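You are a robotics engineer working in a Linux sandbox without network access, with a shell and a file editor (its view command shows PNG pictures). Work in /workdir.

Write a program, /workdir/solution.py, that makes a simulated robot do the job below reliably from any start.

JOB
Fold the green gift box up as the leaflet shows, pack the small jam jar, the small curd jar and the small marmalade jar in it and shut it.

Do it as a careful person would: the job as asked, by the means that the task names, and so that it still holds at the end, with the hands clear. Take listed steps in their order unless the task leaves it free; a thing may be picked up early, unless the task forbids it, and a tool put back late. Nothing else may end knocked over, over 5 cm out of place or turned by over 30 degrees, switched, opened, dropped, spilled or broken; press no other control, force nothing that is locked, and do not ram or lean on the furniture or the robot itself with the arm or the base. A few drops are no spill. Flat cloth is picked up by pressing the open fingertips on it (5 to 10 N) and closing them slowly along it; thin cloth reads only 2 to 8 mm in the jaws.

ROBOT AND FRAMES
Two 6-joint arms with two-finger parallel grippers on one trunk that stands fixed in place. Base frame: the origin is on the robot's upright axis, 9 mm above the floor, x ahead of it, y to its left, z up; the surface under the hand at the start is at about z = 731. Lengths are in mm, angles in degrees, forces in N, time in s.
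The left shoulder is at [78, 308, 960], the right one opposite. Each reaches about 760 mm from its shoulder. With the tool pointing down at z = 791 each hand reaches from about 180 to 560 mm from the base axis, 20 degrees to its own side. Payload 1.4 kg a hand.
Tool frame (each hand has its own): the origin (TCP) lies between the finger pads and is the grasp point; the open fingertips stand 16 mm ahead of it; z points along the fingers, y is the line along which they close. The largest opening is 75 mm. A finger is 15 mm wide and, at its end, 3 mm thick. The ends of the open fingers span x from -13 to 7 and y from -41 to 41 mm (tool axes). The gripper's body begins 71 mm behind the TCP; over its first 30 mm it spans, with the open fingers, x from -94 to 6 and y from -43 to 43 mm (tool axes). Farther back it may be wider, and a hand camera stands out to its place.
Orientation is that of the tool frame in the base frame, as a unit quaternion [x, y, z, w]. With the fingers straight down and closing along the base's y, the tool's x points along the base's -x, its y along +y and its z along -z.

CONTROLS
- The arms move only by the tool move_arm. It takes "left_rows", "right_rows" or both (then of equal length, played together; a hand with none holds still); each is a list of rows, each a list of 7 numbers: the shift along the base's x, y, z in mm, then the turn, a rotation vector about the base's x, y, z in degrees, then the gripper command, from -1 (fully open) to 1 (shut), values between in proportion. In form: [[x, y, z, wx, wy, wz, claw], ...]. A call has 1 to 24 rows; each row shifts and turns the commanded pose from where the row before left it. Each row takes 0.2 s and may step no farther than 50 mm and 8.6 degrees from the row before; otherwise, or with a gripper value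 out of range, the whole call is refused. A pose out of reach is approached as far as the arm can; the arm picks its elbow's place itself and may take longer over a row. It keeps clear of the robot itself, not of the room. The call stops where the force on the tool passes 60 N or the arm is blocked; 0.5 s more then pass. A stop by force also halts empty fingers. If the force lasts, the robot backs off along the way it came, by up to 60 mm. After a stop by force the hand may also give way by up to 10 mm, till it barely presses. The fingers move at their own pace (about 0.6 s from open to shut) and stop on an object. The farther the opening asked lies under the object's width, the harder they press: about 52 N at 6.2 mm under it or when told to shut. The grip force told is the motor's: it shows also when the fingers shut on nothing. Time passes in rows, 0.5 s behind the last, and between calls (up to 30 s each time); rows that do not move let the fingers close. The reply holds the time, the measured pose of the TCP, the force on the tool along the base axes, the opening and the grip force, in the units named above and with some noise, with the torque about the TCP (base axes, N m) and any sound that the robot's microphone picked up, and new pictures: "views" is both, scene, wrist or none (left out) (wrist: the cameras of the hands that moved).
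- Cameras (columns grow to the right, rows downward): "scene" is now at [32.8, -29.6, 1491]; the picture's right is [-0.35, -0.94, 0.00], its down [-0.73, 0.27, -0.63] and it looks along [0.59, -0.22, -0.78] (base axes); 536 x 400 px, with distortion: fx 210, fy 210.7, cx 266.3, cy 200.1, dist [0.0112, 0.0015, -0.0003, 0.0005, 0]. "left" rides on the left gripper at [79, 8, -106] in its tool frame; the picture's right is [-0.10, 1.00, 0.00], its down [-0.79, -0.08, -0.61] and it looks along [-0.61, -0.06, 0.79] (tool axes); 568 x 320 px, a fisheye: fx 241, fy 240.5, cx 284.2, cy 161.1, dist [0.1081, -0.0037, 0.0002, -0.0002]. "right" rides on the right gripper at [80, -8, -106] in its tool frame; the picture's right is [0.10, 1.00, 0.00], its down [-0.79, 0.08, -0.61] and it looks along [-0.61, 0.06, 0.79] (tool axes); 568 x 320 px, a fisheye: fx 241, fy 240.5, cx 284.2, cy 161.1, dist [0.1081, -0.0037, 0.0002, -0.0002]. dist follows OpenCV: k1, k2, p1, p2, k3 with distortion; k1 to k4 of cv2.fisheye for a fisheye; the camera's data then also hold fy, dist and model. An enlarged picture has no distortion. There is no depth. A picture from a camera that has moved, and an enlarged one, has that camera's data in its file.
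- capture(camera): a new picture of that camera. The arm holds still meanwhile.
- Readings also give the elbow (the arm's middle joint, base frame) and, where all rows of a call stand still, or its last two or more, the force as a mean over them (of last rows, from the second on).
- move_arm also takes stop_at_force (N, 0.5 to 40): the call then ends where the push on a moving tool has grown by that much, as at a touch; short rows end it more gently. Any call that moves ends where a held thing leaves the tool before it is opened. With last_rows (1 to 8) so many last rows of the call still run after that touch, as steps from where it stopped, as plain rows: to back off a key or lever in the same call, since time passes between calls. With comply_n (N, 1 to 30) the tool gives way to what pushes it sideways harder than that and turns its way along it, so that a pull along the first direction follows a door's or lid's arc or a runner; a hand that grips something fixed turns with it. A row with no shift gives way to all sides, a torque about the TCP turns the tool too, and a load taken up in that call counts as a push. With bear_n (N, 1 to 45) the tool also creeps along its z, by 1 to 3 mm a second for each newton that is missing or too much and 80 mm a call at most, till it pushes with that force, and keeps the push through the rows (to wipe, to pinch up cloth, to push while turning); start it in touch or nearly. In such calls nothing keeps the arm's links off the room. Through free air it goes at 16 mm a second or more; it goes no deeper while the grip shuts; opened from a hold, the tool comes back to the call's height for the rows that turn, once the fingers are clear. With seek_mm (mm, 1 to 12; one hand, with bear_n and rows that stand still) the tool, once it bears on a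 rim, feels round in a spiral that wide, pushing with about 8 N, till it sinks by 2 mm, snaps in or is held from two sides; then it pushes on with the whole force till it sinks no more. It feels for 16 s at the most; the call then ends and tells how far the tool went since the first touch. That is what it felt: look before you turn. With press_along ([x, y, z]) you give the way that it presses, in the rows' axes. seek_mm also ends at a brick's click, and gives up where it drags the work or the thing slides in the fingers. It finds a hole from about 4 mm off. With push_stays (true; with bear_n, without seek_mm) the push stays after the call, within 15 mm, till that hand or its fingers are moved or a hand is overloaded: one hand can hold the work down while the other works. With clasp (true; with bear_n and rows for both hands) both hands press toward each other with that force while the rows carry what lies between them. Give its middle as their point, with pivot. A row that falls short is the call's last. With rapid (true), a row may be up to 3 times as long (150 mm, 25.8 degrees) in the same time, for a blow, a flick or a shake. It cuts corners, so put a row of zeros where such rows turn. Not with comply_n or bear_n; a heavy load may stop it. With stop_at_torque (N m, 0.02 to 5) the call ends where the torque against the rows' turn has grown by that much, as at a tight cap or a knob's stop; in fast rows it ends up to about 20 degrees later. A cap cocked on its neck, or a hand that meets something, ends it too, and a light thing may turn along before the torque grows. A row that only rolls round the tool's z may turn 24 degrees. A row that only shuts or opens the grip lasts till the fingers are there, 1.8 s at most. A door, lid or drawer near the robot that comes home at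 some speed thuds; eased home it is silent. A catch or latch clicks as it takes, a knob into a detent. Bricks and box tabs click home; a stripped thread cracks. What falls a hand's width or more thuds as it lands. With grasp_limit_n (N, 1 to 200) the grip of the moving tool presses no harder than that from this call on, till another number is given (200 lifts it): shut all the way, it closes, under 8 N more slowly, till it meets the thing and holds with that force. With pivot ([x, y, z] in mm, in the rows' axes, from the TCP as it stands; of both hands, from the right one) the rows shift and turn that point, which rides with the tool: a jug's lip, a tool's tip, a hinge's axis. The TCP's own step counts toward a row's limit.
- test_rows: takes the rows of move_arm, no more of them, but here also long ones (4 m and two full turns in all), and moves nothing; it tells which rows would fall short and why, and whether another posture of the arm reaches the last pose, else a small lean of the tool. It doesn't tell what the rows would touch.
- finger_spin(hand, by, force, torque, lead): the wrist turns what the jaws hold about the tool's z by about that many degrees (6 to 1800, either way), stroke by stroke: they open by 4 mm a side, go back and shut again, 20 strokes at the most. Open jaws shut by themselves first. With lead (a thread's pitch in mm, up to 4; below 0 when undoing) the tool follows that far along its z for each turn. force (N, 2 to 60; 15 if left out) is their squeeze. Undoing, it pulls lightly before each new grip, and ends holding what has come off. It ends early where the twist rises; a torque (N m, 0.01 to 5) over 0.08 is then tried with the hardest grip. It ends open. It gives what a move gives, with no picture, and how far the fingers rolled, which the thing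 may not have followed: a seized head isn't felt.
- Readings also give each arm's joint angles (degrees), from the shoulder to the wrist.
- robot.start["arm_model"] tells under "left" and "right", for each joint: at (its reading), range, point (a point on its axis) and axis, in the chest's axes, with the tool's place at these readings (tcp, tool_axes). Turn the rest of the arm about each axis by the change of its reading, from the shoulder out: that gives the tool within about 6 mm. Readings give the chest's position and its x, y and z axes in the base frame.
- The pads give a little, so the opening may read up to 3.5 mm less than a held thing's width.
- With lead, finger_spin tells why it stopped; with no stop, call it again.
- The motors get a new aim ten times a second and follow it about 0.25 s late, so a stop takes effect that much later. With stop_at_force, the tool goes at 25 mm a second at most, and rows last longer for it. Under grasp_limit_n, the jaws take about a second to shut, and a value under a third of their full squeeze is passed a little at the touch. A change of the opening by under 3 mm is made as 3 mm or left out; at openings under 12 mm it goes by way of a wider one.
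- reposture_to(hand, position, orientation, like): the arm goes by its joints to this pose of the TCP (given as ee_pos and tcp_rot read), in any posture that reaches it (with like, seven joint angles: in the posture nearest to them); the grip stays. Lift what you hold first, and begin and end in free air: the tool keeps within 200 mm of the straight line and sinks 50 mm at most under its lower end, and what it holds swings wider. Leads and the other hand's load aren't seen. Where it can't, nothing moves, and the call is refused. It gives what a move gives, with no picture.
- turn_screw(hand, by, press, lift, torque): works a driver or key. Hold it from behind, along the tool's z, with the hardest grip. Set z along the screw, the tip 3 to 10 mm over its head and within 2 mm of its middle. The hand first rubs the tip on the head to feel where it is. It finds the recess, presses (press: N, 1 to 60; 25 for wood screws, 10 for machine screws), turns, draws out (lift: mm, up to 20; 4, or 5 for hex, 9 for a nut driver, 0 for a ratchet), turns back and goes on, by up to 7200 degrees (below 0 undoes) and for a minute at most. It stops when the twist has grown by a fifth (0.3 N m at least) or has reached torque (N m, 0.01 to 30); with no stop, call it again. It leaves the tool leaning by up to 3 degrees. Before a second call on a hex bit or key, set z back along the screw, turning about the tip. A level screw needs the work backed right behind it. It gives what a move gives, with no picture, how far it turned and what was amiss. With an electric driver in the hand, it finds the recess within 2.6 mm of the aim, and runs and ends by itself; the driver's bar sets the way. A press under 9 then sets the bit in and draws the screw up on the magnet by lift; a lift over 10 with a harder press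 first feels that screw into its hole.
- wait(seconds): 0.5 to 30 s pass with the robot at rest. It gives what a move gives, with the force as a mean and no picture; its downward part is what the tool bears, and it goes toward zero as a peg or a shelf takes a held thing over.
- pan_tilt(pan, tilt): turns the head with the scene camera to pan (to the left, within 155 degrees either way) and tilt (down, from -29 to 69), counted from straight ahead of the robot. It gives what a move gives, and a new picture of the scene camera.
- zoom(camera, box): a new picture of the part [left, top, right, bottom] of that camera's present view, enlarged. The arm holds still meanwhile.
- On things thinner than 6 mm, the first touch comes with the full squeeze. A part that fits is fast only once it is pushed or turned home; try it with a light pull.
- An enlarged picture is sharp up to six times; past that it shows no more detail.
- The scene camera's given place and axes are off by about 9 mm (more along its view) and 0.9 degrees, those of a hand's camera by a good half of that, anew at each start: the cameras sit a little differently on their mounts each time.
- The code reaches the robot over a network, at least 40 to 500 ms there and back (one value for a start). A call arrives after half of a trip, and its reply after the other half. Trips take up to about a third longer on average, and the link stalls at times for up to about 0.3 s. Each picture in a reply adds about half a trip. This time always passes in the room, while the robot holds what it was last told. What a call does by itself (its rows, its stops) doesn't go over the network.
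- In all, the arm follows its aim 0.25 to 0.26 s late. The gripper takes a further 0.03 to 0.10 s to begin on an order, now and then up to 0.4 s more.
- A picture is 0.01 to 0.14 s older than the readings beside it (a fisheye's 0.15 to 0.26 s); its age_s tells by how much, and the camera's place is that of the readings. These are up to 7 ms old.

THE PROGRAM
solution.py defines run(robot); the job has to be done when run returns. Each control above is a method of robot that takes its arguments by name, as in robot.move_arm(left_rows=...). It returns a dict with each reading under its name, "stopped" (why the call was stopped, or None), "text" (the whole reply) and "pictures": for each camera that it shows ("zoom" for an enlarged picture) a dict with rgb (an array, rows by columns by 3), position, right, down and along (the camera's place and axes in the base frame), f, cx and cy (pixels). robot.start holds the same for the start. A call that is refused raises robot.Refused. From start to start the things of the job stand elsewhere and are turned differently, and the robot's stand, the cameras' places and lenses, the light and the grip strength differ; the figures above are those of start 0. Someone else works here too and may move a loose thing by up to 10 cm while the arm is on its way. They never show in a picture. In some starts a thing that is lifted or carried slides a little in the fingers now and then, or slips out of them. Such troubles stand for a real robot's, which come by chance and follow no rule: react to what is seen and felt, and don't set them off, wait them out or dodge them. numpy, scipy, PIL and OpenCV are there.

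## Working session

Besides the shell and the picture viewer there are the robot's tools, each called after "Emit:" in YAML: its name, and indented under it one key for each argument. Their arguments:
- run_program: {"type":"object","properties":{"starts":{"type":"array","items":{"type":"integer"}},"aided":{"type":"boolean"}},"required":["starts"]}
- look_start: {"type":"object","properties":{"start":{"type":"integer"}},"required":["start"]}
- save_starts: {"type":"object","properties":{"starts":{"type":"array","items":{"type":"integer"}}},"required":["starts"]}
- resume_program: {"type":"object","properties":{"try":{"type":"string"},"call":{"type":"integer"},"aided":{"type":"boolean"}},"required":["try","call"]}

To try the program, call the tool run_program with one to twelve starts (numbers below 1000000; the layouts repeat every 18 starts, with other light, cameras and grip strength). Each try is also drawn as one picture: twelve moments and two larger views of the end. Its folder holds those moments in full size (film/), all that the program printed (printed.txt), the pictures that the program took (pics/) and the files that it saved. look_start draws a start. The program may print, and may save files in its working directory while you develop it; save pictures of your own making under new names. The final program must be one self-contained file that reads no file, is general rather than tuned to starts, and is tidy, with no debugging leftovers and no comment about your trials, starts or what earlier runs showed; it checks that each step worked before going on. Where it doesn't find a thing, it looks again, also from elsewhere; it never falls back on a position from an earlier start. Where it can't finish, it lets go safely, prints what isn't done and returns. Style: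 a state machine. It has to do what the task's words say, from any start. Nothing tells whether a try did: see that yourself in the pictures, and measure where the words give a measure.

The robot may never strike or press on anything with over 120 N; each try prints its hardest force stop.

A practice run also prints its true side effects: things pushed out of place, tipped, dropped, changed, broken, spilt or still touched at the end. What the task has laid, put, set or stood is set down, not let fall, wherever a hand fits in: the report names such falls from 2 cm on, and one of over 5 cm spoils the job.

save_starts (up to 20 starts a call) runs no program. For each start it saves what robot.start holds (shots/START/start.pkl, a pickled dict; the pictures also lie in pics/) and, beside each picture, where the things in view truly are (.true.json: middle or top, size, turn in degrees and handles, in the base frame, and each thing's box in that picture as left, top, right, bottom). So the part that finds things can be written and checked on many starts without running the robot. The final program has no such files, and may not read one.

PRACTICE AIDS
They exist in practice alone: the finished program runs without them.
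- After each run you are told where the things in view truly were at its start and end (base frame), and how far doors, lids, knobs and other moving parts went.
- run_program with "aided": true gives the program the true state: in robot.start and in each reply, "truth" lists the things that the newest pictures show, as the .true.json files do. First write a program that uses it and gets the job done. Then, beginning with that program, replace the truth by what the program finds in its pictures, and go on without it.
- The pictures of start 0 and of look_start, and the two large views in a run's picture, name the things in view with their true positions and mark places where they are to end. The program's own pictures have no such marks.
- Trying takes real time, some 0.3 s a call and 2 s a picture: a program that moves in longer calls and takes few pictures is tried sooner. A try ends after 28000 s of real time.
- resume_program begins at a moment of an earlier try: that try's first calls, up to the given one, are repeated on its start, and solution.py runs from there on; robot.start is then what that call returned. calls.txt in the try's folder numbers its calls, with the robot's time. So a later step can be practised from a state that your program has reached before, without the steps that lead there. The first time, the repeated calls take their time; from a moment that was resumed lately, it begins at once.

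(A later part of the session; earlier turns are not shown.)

```bash
cd /workdir && wc -l src/*.py && cat src/j_lid.py src/k_main.py
```

```text
  188 src/a_geom.py
  101 src/b_cam.py
  132 src/c_arm.py
  146 src/d_see.py
  196 src/d_table.py
  299 src/e_rig.py
   87 src/f_hands.py
  183 src/g_plan.py
  359 src/h_walls.py
  183 src/i_jars.py
  168 src/j_lid.py
   95 src/k_main.py
 2137 total


# ---------------------------------------------------------------- leaflet step 6: wings and flap

def lid_frames(lid, **folds):
    return panel_frames({"back": 89, "lid": lid, **{name.replace("_", " "): angle for name, angle in folds.items()}})


def fold_wings(job):
    """Both wings are pinched; each is folded in turn while the other steadies the lid."""
    rig = job.rig

    def grip(hand, angle, skew=0, back=0):
        T = lid_frames(rig.folds["lid"], right_wing=angle)["right wing"] @ about(vec(WING_X + 38, 0, 1.5), -skew * Y)
        return sided(hand, backed(T @ pointing((WING_X + 24, LID_Y + 58, 1.5), vec(cos(25), sin(25), 0), X), back))

    def reach(hand, back=0):
        angle = rig.folds[f"{hand} wing"]
        return grip(hand, angle, max(0, 35 - angle), back)

    rig.travel({hand: beside(hand) for hand in HANDS})
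    rig.move({hand: [Goal(reach(hand, 65), 56)] for hand in HANDS})
    for hand in HANDS:
        rig.look(hand, "lid", doubt=4)
    rig.move({hand: [reach(hand), Goal(grip(hand, 35), 0)] for hand in HANDS}, speed=100, rest=3)
    turns = {"left": (60, 85, 112, 112, 85, 58, 55, 55, 58), "right": (35, 35, 35, 35, 60, 85, 112, 112, 85)}
    for hand in HANDS:
        require_card(rig, hand)
    rig.move({hand: [Goal(grip(hand, angle), push=-2 * Z) for angle in turns[hand]] for hand in HANDS}, speed=100)
    rig.move({hand: [grip(hand, 57), Goal(grip(hand, 55), 36), None, grip(hand, 55, back=75)] for hand in HANDS},
             speed=100)
    rig.folds.update({f"{hand} wing": 55 for hand in HANDS})
    rig.expect_box(6, 2)
    for hand in HANDS:
        rig.look(hand, "lid", f"{hand} wing")
        require_fold(rig, f"{hand} wing", 35, 95)


def fold_flap(job):
    """The flap is folded far over, and the lid pulled upright by it."""
    rig, hand, other = job.rig, "right", "left"

    def grip(lid, angle, skew=0, back=0):
        T = lid_frames(lid, flap=angle)["flap"] @ about(vec(0, END_Y - 12, 1.5), skew * X)
        return backed(T @ pointing((40, END_Y - 24, 1.5), vec(sin(42), cos(42), 0), X), back)

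    rig.travel({side: beside(side) for side in HANDS})
    press(rig, other, sided(other, hand_pose((87, -14, 66), 25, (18, -12))), 18)
    lid, flap = rig.folds["lid"], rig.folds["flap"]
    skew = 30 - lid - flap
    rig.go(hand, Goal(grip(lid, flap, skew + 25, 110), 50), grip(lid, flap, skew, 60))
    rig.look(hand, "lid", "flap", doubt=4)
    lid, flap = rig.folds["lid"], rig.folds["flap"]
    rig.go(hand, grip(lid, flap, skew), Goal(grip(lid - 10, flap + skew + 10), 0), speed=100, rest=3)
    require_card(rig, hand)
    rig.go(hand, grip(-52, 100), grip(-60, 128), speed=100, rest=1)
    rig.go(hand, *[grip(*step) for step in ((-52, 100), (-35, 68), (-10, 64), (16, 58), (2, 62))],
           Goal(grip(2, 62), 36), None, grip(2, 62, 0, 40), up(grip(2, 62, -15, 40), 35), speed=100)
    rig.folds.update(lid=-8, flap=65)
    lift_off(rig, other, 60)
    rig.move({side: [beside(side)] for side in HANDS})
    rig.look(hand, "lid", "flap", doubt=6)
    require_fold(rig, "flap", 45, 100)


# ---------------------------------------------------------------- leaflet step 7: the lid

def look_at_lid(rig):
    rig.travel({hand: beside(hand) for hand in HANDS})
    for hand in HANDS:
        rig.look(hand, "lid", "flap", f"{hand} wing", doubt=7)


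def lid_corner(hand, lid, lean, x, gap, span, inward=0.0, down=0.0, rise=33):
    """One finger behind the lid, the other on the outside of its wing."""
    T, tip = lid_frames(lid)["lid"], vec(x, LID_Y + 63, -gap)
    pose = T @ about(tip, lean * Y) @ pointing(tip + span / 2 * Z, vec(cos(rise), sin(rise), 0), Y)
    return sided(hand, Goal(pose, span, -inward * X - down * Z))


def hold_end(rig, hand):
    press(rig, hand, sided(hand, hand_pose((89, -12, 66), 70, (26, -8))), 16)


def lower_lid(job):
    """Each hand folds a wing far over, so that its spring clamps the lid, and both lead the wings into the box.

    One hand then holds the box while the other creases the lid, which would else spring open again.
    """
    rig, hand, other = job.rig, "right", "left"
    way = ((0, 125, 13, 46), (5, 68, 9, 46, 2), (8, 52, 5, 36, 2), (8, 50, 0, 25, 1.5))

    def clamp(side, lid, down):
        return lid_corner(side, lid, *way[-1], down)

    hold_front(rig, hand)
    for side in (other, hand):
        rig.go(side, beside(side), lid_corner(side, rig.folds["lid"], -2, 165, 11, 46))
        rig.look(side, "lid", f"{side} wing", doubt=4)
        rig.go(side, *[lid_corner(side, rig.folds["lid"], *step) for step in way], clamp(side, 2, 2), speed=80)
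        rig.folds.update({f"{side} wing": 148, "lid": 0})
        if side == other:
            let_go(rig, hand)
    rig.move({side: [clamp(side, lid, 3) for lid in np.linspace(2, 56, 5)] for side in HANDS}, speed=80)
    rig.go(other, *[lid_corner(other, 50, 20, *step[1:4]) for step in way[-2::-1]], beside(other), speed=80)
    rig.folds.update({f"{other} wing": 88, "lid": 45})
    rig.expect_box(10, 3)
    rig.look(other, "lid", f"{other} wing", doubt=6)
    require_fold(rig, f"{other} wing", 80, 110)
    hold_end(rig, other)
    rig.go(hand, *[lid_corner(hand, *step) for step in (
        (50, 20, 56, 2, 38, 1, 2.5), (50, 45, 60, 3, 62, 0, 2.5), (56, 55, 60, 3, 70, 0, 3, 28),
        (78, 55, 60, 3, 70, 0, 4, 22))], speed=80, rest=2)
    rig.go(hand, *[lid_corner(hand, *step) for step in (
        (52, 55, 62, 7, 70, 0, 0, 25), (42, 50, 70, 9, 70, 0, 0, 28), (42, 45, 140, 33, 70, 0, 0, 28))],
           beside(hand), speed=80)
    rig.folds.update({f"{hand} wing": 88, "lid": 40})
    rig.look(hand, "lid", "flap", f"{hand} wing", doubt=6)
    lift_off(rig, other, 60)
    require_fold(rig, "lid", 28, 80)
    require_fold(rig, f"{hand} wing", 80, 110)


def astride_flap(lid, flap, reach, closing=0.0, folding=0.0, span=None):
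    """One finger over the lid, the other on the flap or, with a span, level in front of it."""
    frames = lid_frames(lid, flap=flap)
    rear = carry(frames["lid"], (40, LID_Y + 60, -2))
    fore = rear - span * vec(0, cos(6), sin(6)) if span else carry(frames["flap"], (40, FLAP_Y + reach, -1))
    rear[2] = max(rear[2], fore[2] - 10)
    across = unit(fore - rear)
    wrist = vec(0.45, 0, 1) - across * across[2]
    return Goal(pointing((rear + fore) / 2, wrist, X), float(np.linalg.norm(fore - rear)),
                closing * frames["lid"][:3, 2] + folding * frames["flap"][:3, 2])


def raise_lid(rig, hand):
    """Lifts the lid by a finger under its flap, so that the flap's edge will pass over the front wall."""
    def under(lid, x, gap, force=0.0):
        T = lid_frames(lid, flap=rig.folds["flap"])["flap"]
        return Goal(hand_pose(carry(T, (x, FLAP_Y + 26, BOARD + gap)), 90, (58, -12)), 0, -force * T[:3, 2])

    lid = rig.folds["lid"]
    rig.go(hand, under(lid, 125, -5), under(lid, 95, 14))
    rig.go(hand, under(lid, 62, 16), under(36, 62, 10, 1.5), None, under(46, 62, 16), under(46, 125, 5), speed=60)
    rig.folds["lid"] = 47


def tuck_flap(job):
    """While the other hand holds the box, the flap is squeezed toward the lid and led down inside the front wall."""
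    rig, hand, other = job.rig, "right", "left"
    rig.travel({side: beside(side) for side in HANDS})
    hold_end(rig, other)
    if rig.folds["lid"] > 52:
        raise_lid(rig, hand)
    above = up(astride_flap(rig.folds["lid"], rig.folds["flap"], 30).pose, 25)
    rig.go(hand, Goal(shifted(above, 100, 0, 0), 55), above)
    rig.look(hand, "lid", "flap")
    lid, flap = rig.folds["lid"], rig.folds["flap"]
    low = max(lid, 40)
    for step in ((lid, flap, 30), (low, 82, 32, 0, 1), (low + 1, 102, 36, 0.5, 3), (low + 2, 126, 38, 2.5, 5),
                 (64, 120, 38, 4, 5), (76, 100, 0, 4, 0, 55), (90, 90, 0, 4, 0, 55), (91, 90, 0, 14, 0, 55)):
        rig.go(hand, astride_flap(*step), speed=60, rest=2)
    rig.go(hand, Goal(rig.pose(hand), 65))
    for side in (hand, other):
        lift_off(rig, side, 80)
    rig.folds.update(lid=90, flap=90)
    look_at_lid(rig)
    require_fold(rig, "lid", 82, 100)


# ---------------------------------------------------------------- the state machine

def survey(job):
    """Finds the blank and the table, and chooses where to fold."""
    rig = job.rig
    rig.overview = rig.picture("scene", "pan_tilt", pan=job.choice((0, 25, -25)), tilt=58)
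    rig.expect_box(0, 0, frame(450 * X))
    find_box_again(rig)
    for hand in HANDS:
        with contextlib.suppress(Trouble):
            rig.look(hand)
    picture = rig.picture("scene")
    job.table = Table(picture, rig.head_camera(picture), rig.box)
    job.plan = make_plan(job.table, rig.box)


def step_back(job):
    find_box_again(job.rig, "lid")
    require_fold(job.rig, "lid", 80, 100)


class State(Enum):
    SURVEY = "find the blank"
    CLEAR = "stand the jars aside"
    PLACE = "slide the blank within reach"
    EDGES = "lift the blank's edges off the table"
    FRONT = "raise the front wall"
    BACK = "raise the back wall"
    TURN = "turn the box to the front"
    EARS = "fold the ears in"
    SIDES = "raise the side walls"
    LEFT_ROLL = "roll the left side wall in"
    RIGHT_ROLL = "roll the right side wall in"
    PACK = "pack the jars"
    WINGS = "fold the lid's wings"
    FLAP = "fold the tuck flap"
    LID = "lower the lid with its wings inside"
    TUCK = "tuck the flap in"
    CHECK = "see that the lid stays shut"


ORDER = list(State)
ACTIONS = dict(zip(ORDER, (survey, clear_jars, place_blank, lift_edges, raise_front, raise_back, turn_box, fold_ears,
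                           raise_sides, roll_left_side, roll_right_side, pack_jars, fold_wings, fold_flap,
                           lower_lid, tuck_flap, step_back)))
TRIES = 4


class Job:
    """Runs the states in their order. A state that fails lets go, finds the box again and starts over."""

    def __init__(self, rig):
        self.rig = rig
        self.table = self.plan = None
        self.filled = []
        self.failures = Counter()
        self.state = None

    def choice(self, ways):
        """Another of the ways for each new try at a state."""
        return ways[self.failures[self.state] % len(ways)]

    def release(self):
        """Takes the load off both hands, opens them and draws them clear."""
        rig = self.rig
        for hand in HANDS:
            pose, opening = rig.pose(hand), min(FULL_OPENING, rig.width(hand) + 14)
            for goal in (pose, Goal(pose, opening), backed(pose, 50), up(backed(pose, 50), 70)):
                with contextlib.suppress(Trouble):
                    rig.go(hand, goal, speed=100, grasp_limit_n=200)

    def step(self, state):
        """Does the state's work and returns the next state, or None at the end."""
        self.state = state
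        try:
            if self.failures[state] and state is not State.SURVEY:
                find_box_again(self.rig)
            ACTIONS[state](self)
        except Trouble as trouble:
            print(f"Trying to {state.value}: {trouble}.")
            self.failures[state] += 1
            self.release()
            if self.failures[state] < TRIES:
                return state
            print("Not done:", "; ".join(left.value for left in ORDER[ORDER.index(state):]))
            return None
        return None if state is ORDER[-1] else ORDER[ORDER.index(state) + 1]


def run(robot):
    job, state = Job(Rig(robot)), State.SURVEY
    while state:
        state = job.step(state)
```

```bash
cd /workdir && cat src/e_rig.py src/f_hands.py
```

```text
# ---------------------------------------------------------------- where things truly are

class Estimate:
    """Kalman filter over the box's place, each arm's errors and the head camera's error."""

    BOX = slice(0, 4)  # x, y, table height, heading
    PART = {"left": slice(4, 22), "right": slice(22, 40), "scene": slice(40, 46)}
    # joint offsets, sag of three joints, fingertip shift, shoulder shift, shoulder turn
    ARM_SPREAD = [1, 1, 1, 3, 3, 3] + [0.7] * 3 + [1.2] * 3 + [7] * 3 + [0.6] * 3
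    SLACK = vec(0.8, 0.8, 0.5, 0.15, 0.15, 0.15)  # the part of a camera's error that isn't modelled

    def __init__(self):
        self.values = np.r_[0, 0, TABLE_GUESS, np.zeros(43)]
        self.covariance = np.diag(vec(0, 0, 12, 0, *self.ARM_SPREAD * 2, 6, 6, 8, 0.6, 0.6, 0.6) ** 2)

    def box(self, values=None):
        x, y, z, angle = (self.values if values is None else values)[self.BOX]
        return frame((x, y, z), turn(angle * Z))

    def box_may_have_moved(self, shift, angle):
        self.covariance[self.BOX, self.BOX] += np.diag(vec(shift, shift, 0, angle) ** 2)

    def true_pose(self, part, read, values=None):
        """The true pose of a hand, or of the head camera, that is read as given."""
        e = (self.values if values is None else values)[self.PART[part]]
        if part == "scene":
            return nudged(read, e)
        q = joints_for(part, read)
        if q is None:
            return read
        links = link_frames(part, q)
        hand = (links[5][:3, 3] + links[6][:3, 3]) / 2
        across = links[0][:3, 0]
        levers = [(hand - links[joint][:3, 3]) @ across / 400 for joint in (1, 2, 3)]
        q = q + e[:6] + vec(0, *(e[6:9] * levers), 0, 0)
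        return frame(e[12:15]) @ about(SHOULDER[part], e[15:18]) @ link_frames(part, q)[-1] @ frame(e[9:12])

    def reading_for(self, hand, pose):
        """The reading at which the hand truly has the pose."""
        read = pose
        for _ in range(3):
            read = nudged(read, difference(pose, self.true_pose(hand, read)))
        return read

    def updated(self, view_of, fit):
        """The estimate after a picture, that picture's camera in the box frame, and its fit.

        view_of(values) gives that camera, fit(camera, its covariance) fits it to the picture.
        """
        camera = view_of(self.values)
        jacobian = np.column_stack([difference(view_of(self.values + 0.01 * step), camera) / 0.01
                                    for step in np.eye(len(self.values))])
        prior = jacobian @ self.covariance @ jacobian.T + np.diag(self.SLACK ** 2)
        found = fit(camera, prior)
        gain = self.covariance @ jacobian.T @ np.linalg.inv(prior)
        covariance = self.covariance - gain @ (prior - found.covariance[:6, :6]) @ gain.T
        after = Estimate()
        after.values, after.covariance = self.values + gain @ found.change[:6], (covariance + covariance.T) / 2
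        return after, nudged(camera, found.change), found


# ---------------------------------------------------------------- the robot

PICTURE_AGE = 0.4  # seconds after which a hand's camera shows where the hand has come to rest
LOAD_LEFT = 0.15  # the share of its push that an arm keeps when its aim is reset to its reading


class Goal(NamedTuple):
    """A pose of the fingertips in the box frame, an opening, and what to exert there (N, N m)."""
    pose: np.ndarray
    opening: float = None
    push: np.ndarray = np.zeros(3)
    twist: np.ndarray = np.zeros(3)


def as_goal(goal):
    return goal if isinstance(goal, Goal) else Goal(goal)


class Rig:
    """The robot, moved and watched in the frame of the box."""

    def __init__(self, robot):
        self.robot = robot
        self.reply = robot.start
        self.estimate = Estimate()
        self.folds = dict.fromkeys(PANELS, 0.0)
        self.aim = {hand: self.reading(hand) for hand in HANDS}
        self.opening = {hand: self.width(hand) for hand in HANDS}
        self.goal = dict.fromkeys(HANDS)
        self.wanted = {hand: joints_for(hand, self.aim[hand]) for hand in HANDS}
        self.lead = {hand: np.zeros(6) for hand in HANDS}
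        self.trim = {hand: np.zeros(6) for hand in HANDS}
        pictures = robot.start["pictures"]
        self.gains = {camera: white_balance(Picture(data)) for camera, data in pictures.items()}
        pictures = {camera: Picture(data, self.gains[camera]) for camera, data in pictures.items()}
        self.card = card_greenness(pictures.values())
        self.overview = pictures["scene"]
        self.nominal_mount = {hand: inverse(self.reading(hand)) @ pictures[hand].pose for hand in HANDS}
        self.mount = {hand: calibrate_mount(pictures[hand], self.nominal_mount[hand], self.width(hand))[0]
                      for hand in HANDS}

    def call(self, control, **arguments):
        try:
            reply = getattr(self.robot, control)(**arguments)
        except self.robot.Refused as refusal:
            raise Trouble(f"{control} was refused: {refusal}") from refusal
        if "left_ee_pos" in reply:
            self.reply = reply
        return reply

    # -- what the arms feel

    def reading(self, hand):
        axes = Rotation.from_quat(self.reply[f"{hand}_tcp_rot"]).as_matrix()
        return frame(self.reply[f"{hand}_ee_pos"], axes) @ TIP

    def width(self, hand):
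        return self.reply[f"{hand}_grip_width"]

    @property
    def box(self):
        return self.estimate.box()

    def pose_at(self, hand, read):
        """The hand's true pose in the box frame at a reading."""
        return inverse(self.box) @ nudged(self.estimate.true_pose(hand, read), self.trim[hand])

    def pose(self, hand):
        return self.pose_at(hand, self.reading(hand))

    def lag(self, hand):
        """From the fingertips to their goal."""
        return self.goal[hand].pose[:3, 3] - self.pose(hand)[:3, 3]

    # -- moving

    def joints(self, hand, pose):
        """The joint readings at which the hand truly has the pose, leant a little where the arm needs it."""
        pose = nudged(self.box @ pose, -self.trim[hand])
        across = unit(np.cross(pose[:3, 3] - SHOULDER[hand], Z))
        for lean in sorted(range(-12, 13, 2), key=abs):
            q = joints_for(hand, self.estimate.reading_for(hand, about(pose[:3, 3], lean * across) @ pose))
            if q is not None and np.all((LOWEST < q) & (q < HIGHEST)) and q[2] > FOREARM_BEND + 18:
                return q
        raise Trouble(f"the {hand} hand can't reach its place")

    def aim_for(self, hand, goal):
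        """What to command so that the soft joints, led by their friction, meet the goal."""
        q = self.joints(hand, goal.pose)
        step, self.wanted[hand] = q - self.wanted[hand], q
        self.lead[hand] += np.minimum(abs(step), 1) * (np.sign(step) * FRICTION - self.lead[hand])
        levers, axes = tip_levers(hand, q) @ self.box[:3, :3]
        return link_frames(hand, q + self.lead[hand] + (levers @ goal.push + axes @ goal.twist) / STIFFNESS)[-1]

    def move(self, paths, speed=150.0, rest=0, **options):
        """Moves hands together, each through its list of goals or poses; with None it waits a turn.

        rest is a number of still rows at the end; options go to move_arm.
        """
        tracks = {hand: [(self.aim[hand], self.opening[hand])] for hand in paths}
        for goals in itertools.zip_longest(*paths.values()):
            legs, count = {}, 1
            for hand, goal in zip(paths, goals):
                aim, opening = before = tracks[hand][-1]
                if goal is not None:
                    goal = self.goal[hand] = as_goal(goal)
                    aim, opening = self.aim_for(hand, goal), opening if goal.opening is None else goal.opening
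                legs[hand] = (*before, aim, opening)
                change = difference(aim, before[0])
                count = max(count, math.ceil(np.linalg.norm(change[:3]) / (0.2 * speed)),
                            math.ceil(np.linalg.norm(change[3:]) / min(7.0, speed / 10)))
            for hand, (a, was, b, now) in legs.items():
                tracks[hand] += [(between(a, b, t), was + (now - was) * t) for t in np.arange(1, count + 1) / count]
        steps = [dict(zip(paths, step)) for step in zip(*[track[1:] + track[-1:] * rest for track in tracks.values()])]
        while steps:
            del steps[:self.play(steps[:24], options)]

    def play(self, steps, options):
        """Sends steps, each an aim and an opening for some hands, and returns how many of them were made."""
        rows = {f"{hand}_rows": [] for hand in steps[0]}
        for step in steps:
            for hand, (aim, self.opening[hand]) in step.items():
                before = self.aim[hand] @ inverse(TIP)
                change = difference(aim @ inverse(TIP), before)
                change /= max(1, np.linalg.norm(change[:3]) / 49, np.linalg.norm(change[3:]) / 8.5)
                claw = np.clip(1 - 2 * self.opening[hand] / FULL_OPENING, -1, 1)
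                rows[f"{hand}_rows"].append(np.round([*change, claw], 4).tolist())
                self.aim[hand] = nudged(before, change) @ TIP
        reply = self.call("move_arm", **rows, **options)
        if not reply["stopped"] and "out of reach" not in reply["text"]:
            return len(steps)
        lost_touch = re.search(r"row (\d+).*left the tool", reply["stopped"] or "")
        count = max(1, int(lost_touch[1]) - 1) if lost_touch else 1
        for hand, (aim, _) in steps[count - 1].items():
            self.aim[hand] = between(self.reading(hand), aim, LOAD_LEFT if lost_touch else 0)
        require(lost_touch, f"a move was stopped: {reply['stopped'] or 'out of reach'}")
        return count

    def go(self, hand, *goals, **options):
        self.move({hand: goals}, **options)

    def travel(self, goals, **options):
        """Takes hands through free air to their goals, turning each joint evenly and without sinking.

        Where they come to rest tells how far the robot's own aim has drifted from the one kept here.
        """
        paths = {}
        for hand, goal in goals.items():
            ends = self.pose(hand), as_goal(goal).pose
            postures = np.linspace(joints_for(hand, self.reading(hand)), self.joints(hand, ends[1]), 5)[1:-1]
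            poses = [self.pose_at(hand, link_frames(hand, q)[-1]) for q in postures]
            lowest = min(end[2, 3] for end in ends)
            paths[hand] = [up(pose, max(0, lowest - pose[2, 3])) for pose in poses] + [goal]
        self.move(paths, speed=200, **options)
        for hand in goals:
            drift = difference(self.reading(hand), link_frames(hand, self.wanted[hand])[-1])
            size = np.linalg.norm(drift[:3])
            require(size < 30, f"something is in the {hand} arm's way")
            self.aim[hand] = nudged(self.aim[hand], drift * np.interp(size, (2, 8), (0.25, 0.9)))

    def settle(self, *hands, tolerance=1.2):
        """Brings hands that are in free air closer to their goals."""
        for _ in range(4):
            off = [hand for hand in hands if np.linalg.norm(self.lag(hand)) > tolerance]
            if not off:
                return
            for hand in off:
                self.wanted[hand] = self.joints(hand, self.goal[hand].pose)
                self.lead[hand] += np.clip(self.wanted[hand] - joints_for(hand, self.reading(hand)), -1.5, 1.5)
            self.move({hand: [self.goal[hand]] for hand in off})

    # -- looking

    def picture(self, camera, control="capture", **arguments):
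        if control != "pan_tilt":
            arguments["camera"] = camera
        if camera in HANDS:
            time.sleep(PICTURE_AGE)
        pictures = self.call(control, **arguments)["pictures"]
        return Picture(pictures["zoom" if control == "zoom" else camera], self.gains[camera], self.card)

    def close_up(self, points):
        """The head camera's enlarged picture of points in the base frame."""
        whole = self.overview
        pixels = whole.project(carry(inverse(self.head_camera(whole)), points))
        corners = np.clip([pixels.min(0) - 8, pixels.max(0) + 8], 0, (whole.width, whole.height))
        return self.picture("scene", "zoom", box=corners.astype(int).ravel().tolist())

    def head_camera(self, picture):
        return self.estimate.true_pose("scene", picture.pose)

    def hand_camera(self, hand):
        return self.box @ self.pose(hand) @ self.mount[hand]

    def expect_box(self, shift, angle, place=None):
        """The box now stands at place, or where it stood, give or take shift and angle."""
        if place is not None:
            self.estimate.values[[0, 1, 3]] = *place[:2, 3], heading(place)
        self.estimate.box_may_have_moved(shift, angle)

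    def look(self, camera, *free, doubt=5.0, otherwise=()):
        """Looks at the box and corrects its place, the camera's pose and the free folds.

        otherwise lists other folds that the box may have instead of the believed ones.
        """
        if camera == "scene":
            picture = self.close_up(carry(self.box, np.concatenate(box_outlines(self.folds))))
            read, mount = picture.pose, np.eye(4)
        else:
            picture = self.picture(camera)
            read, mount = picture.pose @ inverse(self.nominal_mount[camera]), self.mount[camera]
        doubts = {name: 2.0 for name, angle in self.folds.items() if angle} | dict.fromkeys(free, doubt)

        def view_of(values):
            return inverse(self.estimate.box(values)) @ self.estimate.true_pose(camera, read, values) @ mount

        def trial(folds):
            def fit(pose, prior):
                whole = np.diag(np.r_[np.zeros(6), list(doubts.values())] ** 2)
                whole[:6, :6] = prior
                return fit_box(picture, pose, folds, list(doubts), whole)
            return (*self.estimate.updated(view_of, fit), folds)

        trials = [trial(self.folds | other) for other in ({}, *otherwise)]
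        if max(found.share for _, _, found, _ in trials) < 0.7:
            self.expect_box(10, 5)
            trials.append(trial(dict(self.folds)))
        estimate, pose, found, folds = max(trials, key=lambda result: result[2].share)
        if found.share < 0.5:
            raise Trouble("the box doesn't look as it should")
        self.estimate, self.folds = estimate, folds
        for name, change in zip(doubts, found.change[6:]):
            self.folds[name] += change
        if camera in HANDS:
            self.trim[camera] = difference(self.box @ pose @ inverse(mount), estimate.true_pose(camera, read))
        return found


# ---------------------------------------------------------------- what the steps share
# Poses are written for the right hand and mirrored for the left.

def sided(hand, goal):
    if hand == "right":
        return goal
    if isinstance(goal, Goal):
        return Goal(sided(hand, goal.pose), goal.opening, goal.push * (-1, 1, 1), goal.twist * (1, -1, -1))
    return np.diag([-1.0, 1, 1, 1]) @ goal @ np.diag([1.0, -1, 1, 1])


def outward(hand, tip):
    """The heading from the hand's shoulder to a point of the base frame, and the distance."""
    x, y = tip[:2] - SHOULDER[hand][:2]
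    return math.degrees(math.atan2(y, x)), math.hypot(x, y)


def leaning(hand, tip, lean, roll=0):
    """A pose in the base frame that leans toward the shoulder or, below 0, away from the trunk."""
    toe, _ = outward(hand, tip)
    return hand_pose(tip, toe + roll, -lean * vec(cos(toe), sin(toe)) if lean > 0 else (-lean, 0))


def comfort(hand, pose):
    return min(joint_margin(hand, pose), trunk_gap(pose) - 15)


def waypoint(rig, hand, tip):
    """A comfortable pose with the fingertips at a point of the box frame."""
    tip = carry(rig.box, tip)
    poses = [leaning(hand, tip, lean) for lean in sorted(range(-25, 66, 5), key=lambda lean: abs(lean - 8))]
    return inverse(rig.box) @ max(poses, key=lambda pose: min(comfort(hand, pose), 18))


def aside(rig, hand):
    """Where a hand waits, out of the head camera's view of the table."""
    side = 1 if hand == "left" else -1
    return inverse(rig.box) @ hand_pose((250, 440 * side, rig.box[2, 3] + 240), -45 * side)


def beside(hand):
    """Where a hand waits over its end of the box."""
    return sided(hand, hand_pose((190, -15, 140), 90, (22, -18)))


def press(rig, hand, pose, force):
    """Holds the box down with shut fingers."""
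    rig.go(hand, Goal(up(pose, 80), 0), up(pose, 14))
    rig.look(hand)
    rig.go(hand, Goal(pose, push=-2 * Z), speed=30)
    require(abs(rig.lag(hand)[2]) < 8, f"the {hand} hand didn't land on the box")
    rig.go(hand, Goal(pose, push=-force * Z), speed=100)
    rig.expect_box(4, 1)


def lift_off(rig, hand, height):
    pose = rig.pose(hand)
    rig.go(hand, pose, up(pose, 20), speed=60)
    rig.go(hand, up(pose, height))
    rig.expect_box(3, 1)


def let_go(rig, hand):
    pose = rig.pose(hand)
    rig.go(hand, pose, Goal(pose, 30), rest=1)
    rig.go(hand, backed(pose, 45), up(backed(pose, 45), 50))


def require_card(rig, hand):
    require(0.3 < rig.width(hand) < 9, f"the {hand} hand has missed the card")


def require_fold(rig, name, low, high):
    require(low < rig.folds[name] < high, f"the {name} panel stands at {rig.folds[name]:.0f} degrees")


def find_box_again(rig, *free):
    """Takes the hands aside and finds the box from the head."""
    rig.travel({hand: aside(rig, hand) for hand in HANDS})
    picture = rig.picture("scene")
    flat = max(map(abs, rig.folds.values())) < 40
    place = find_box(picture, rig.head_camera(picture), rig.folds, rig.box, *((500, 180) if flat else (170, 45)))
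    require(place is not None, "the box isn't in view")
    rig.expect_box(10, 4, place)
    rig.look("scene", *free, doubt=20)
```

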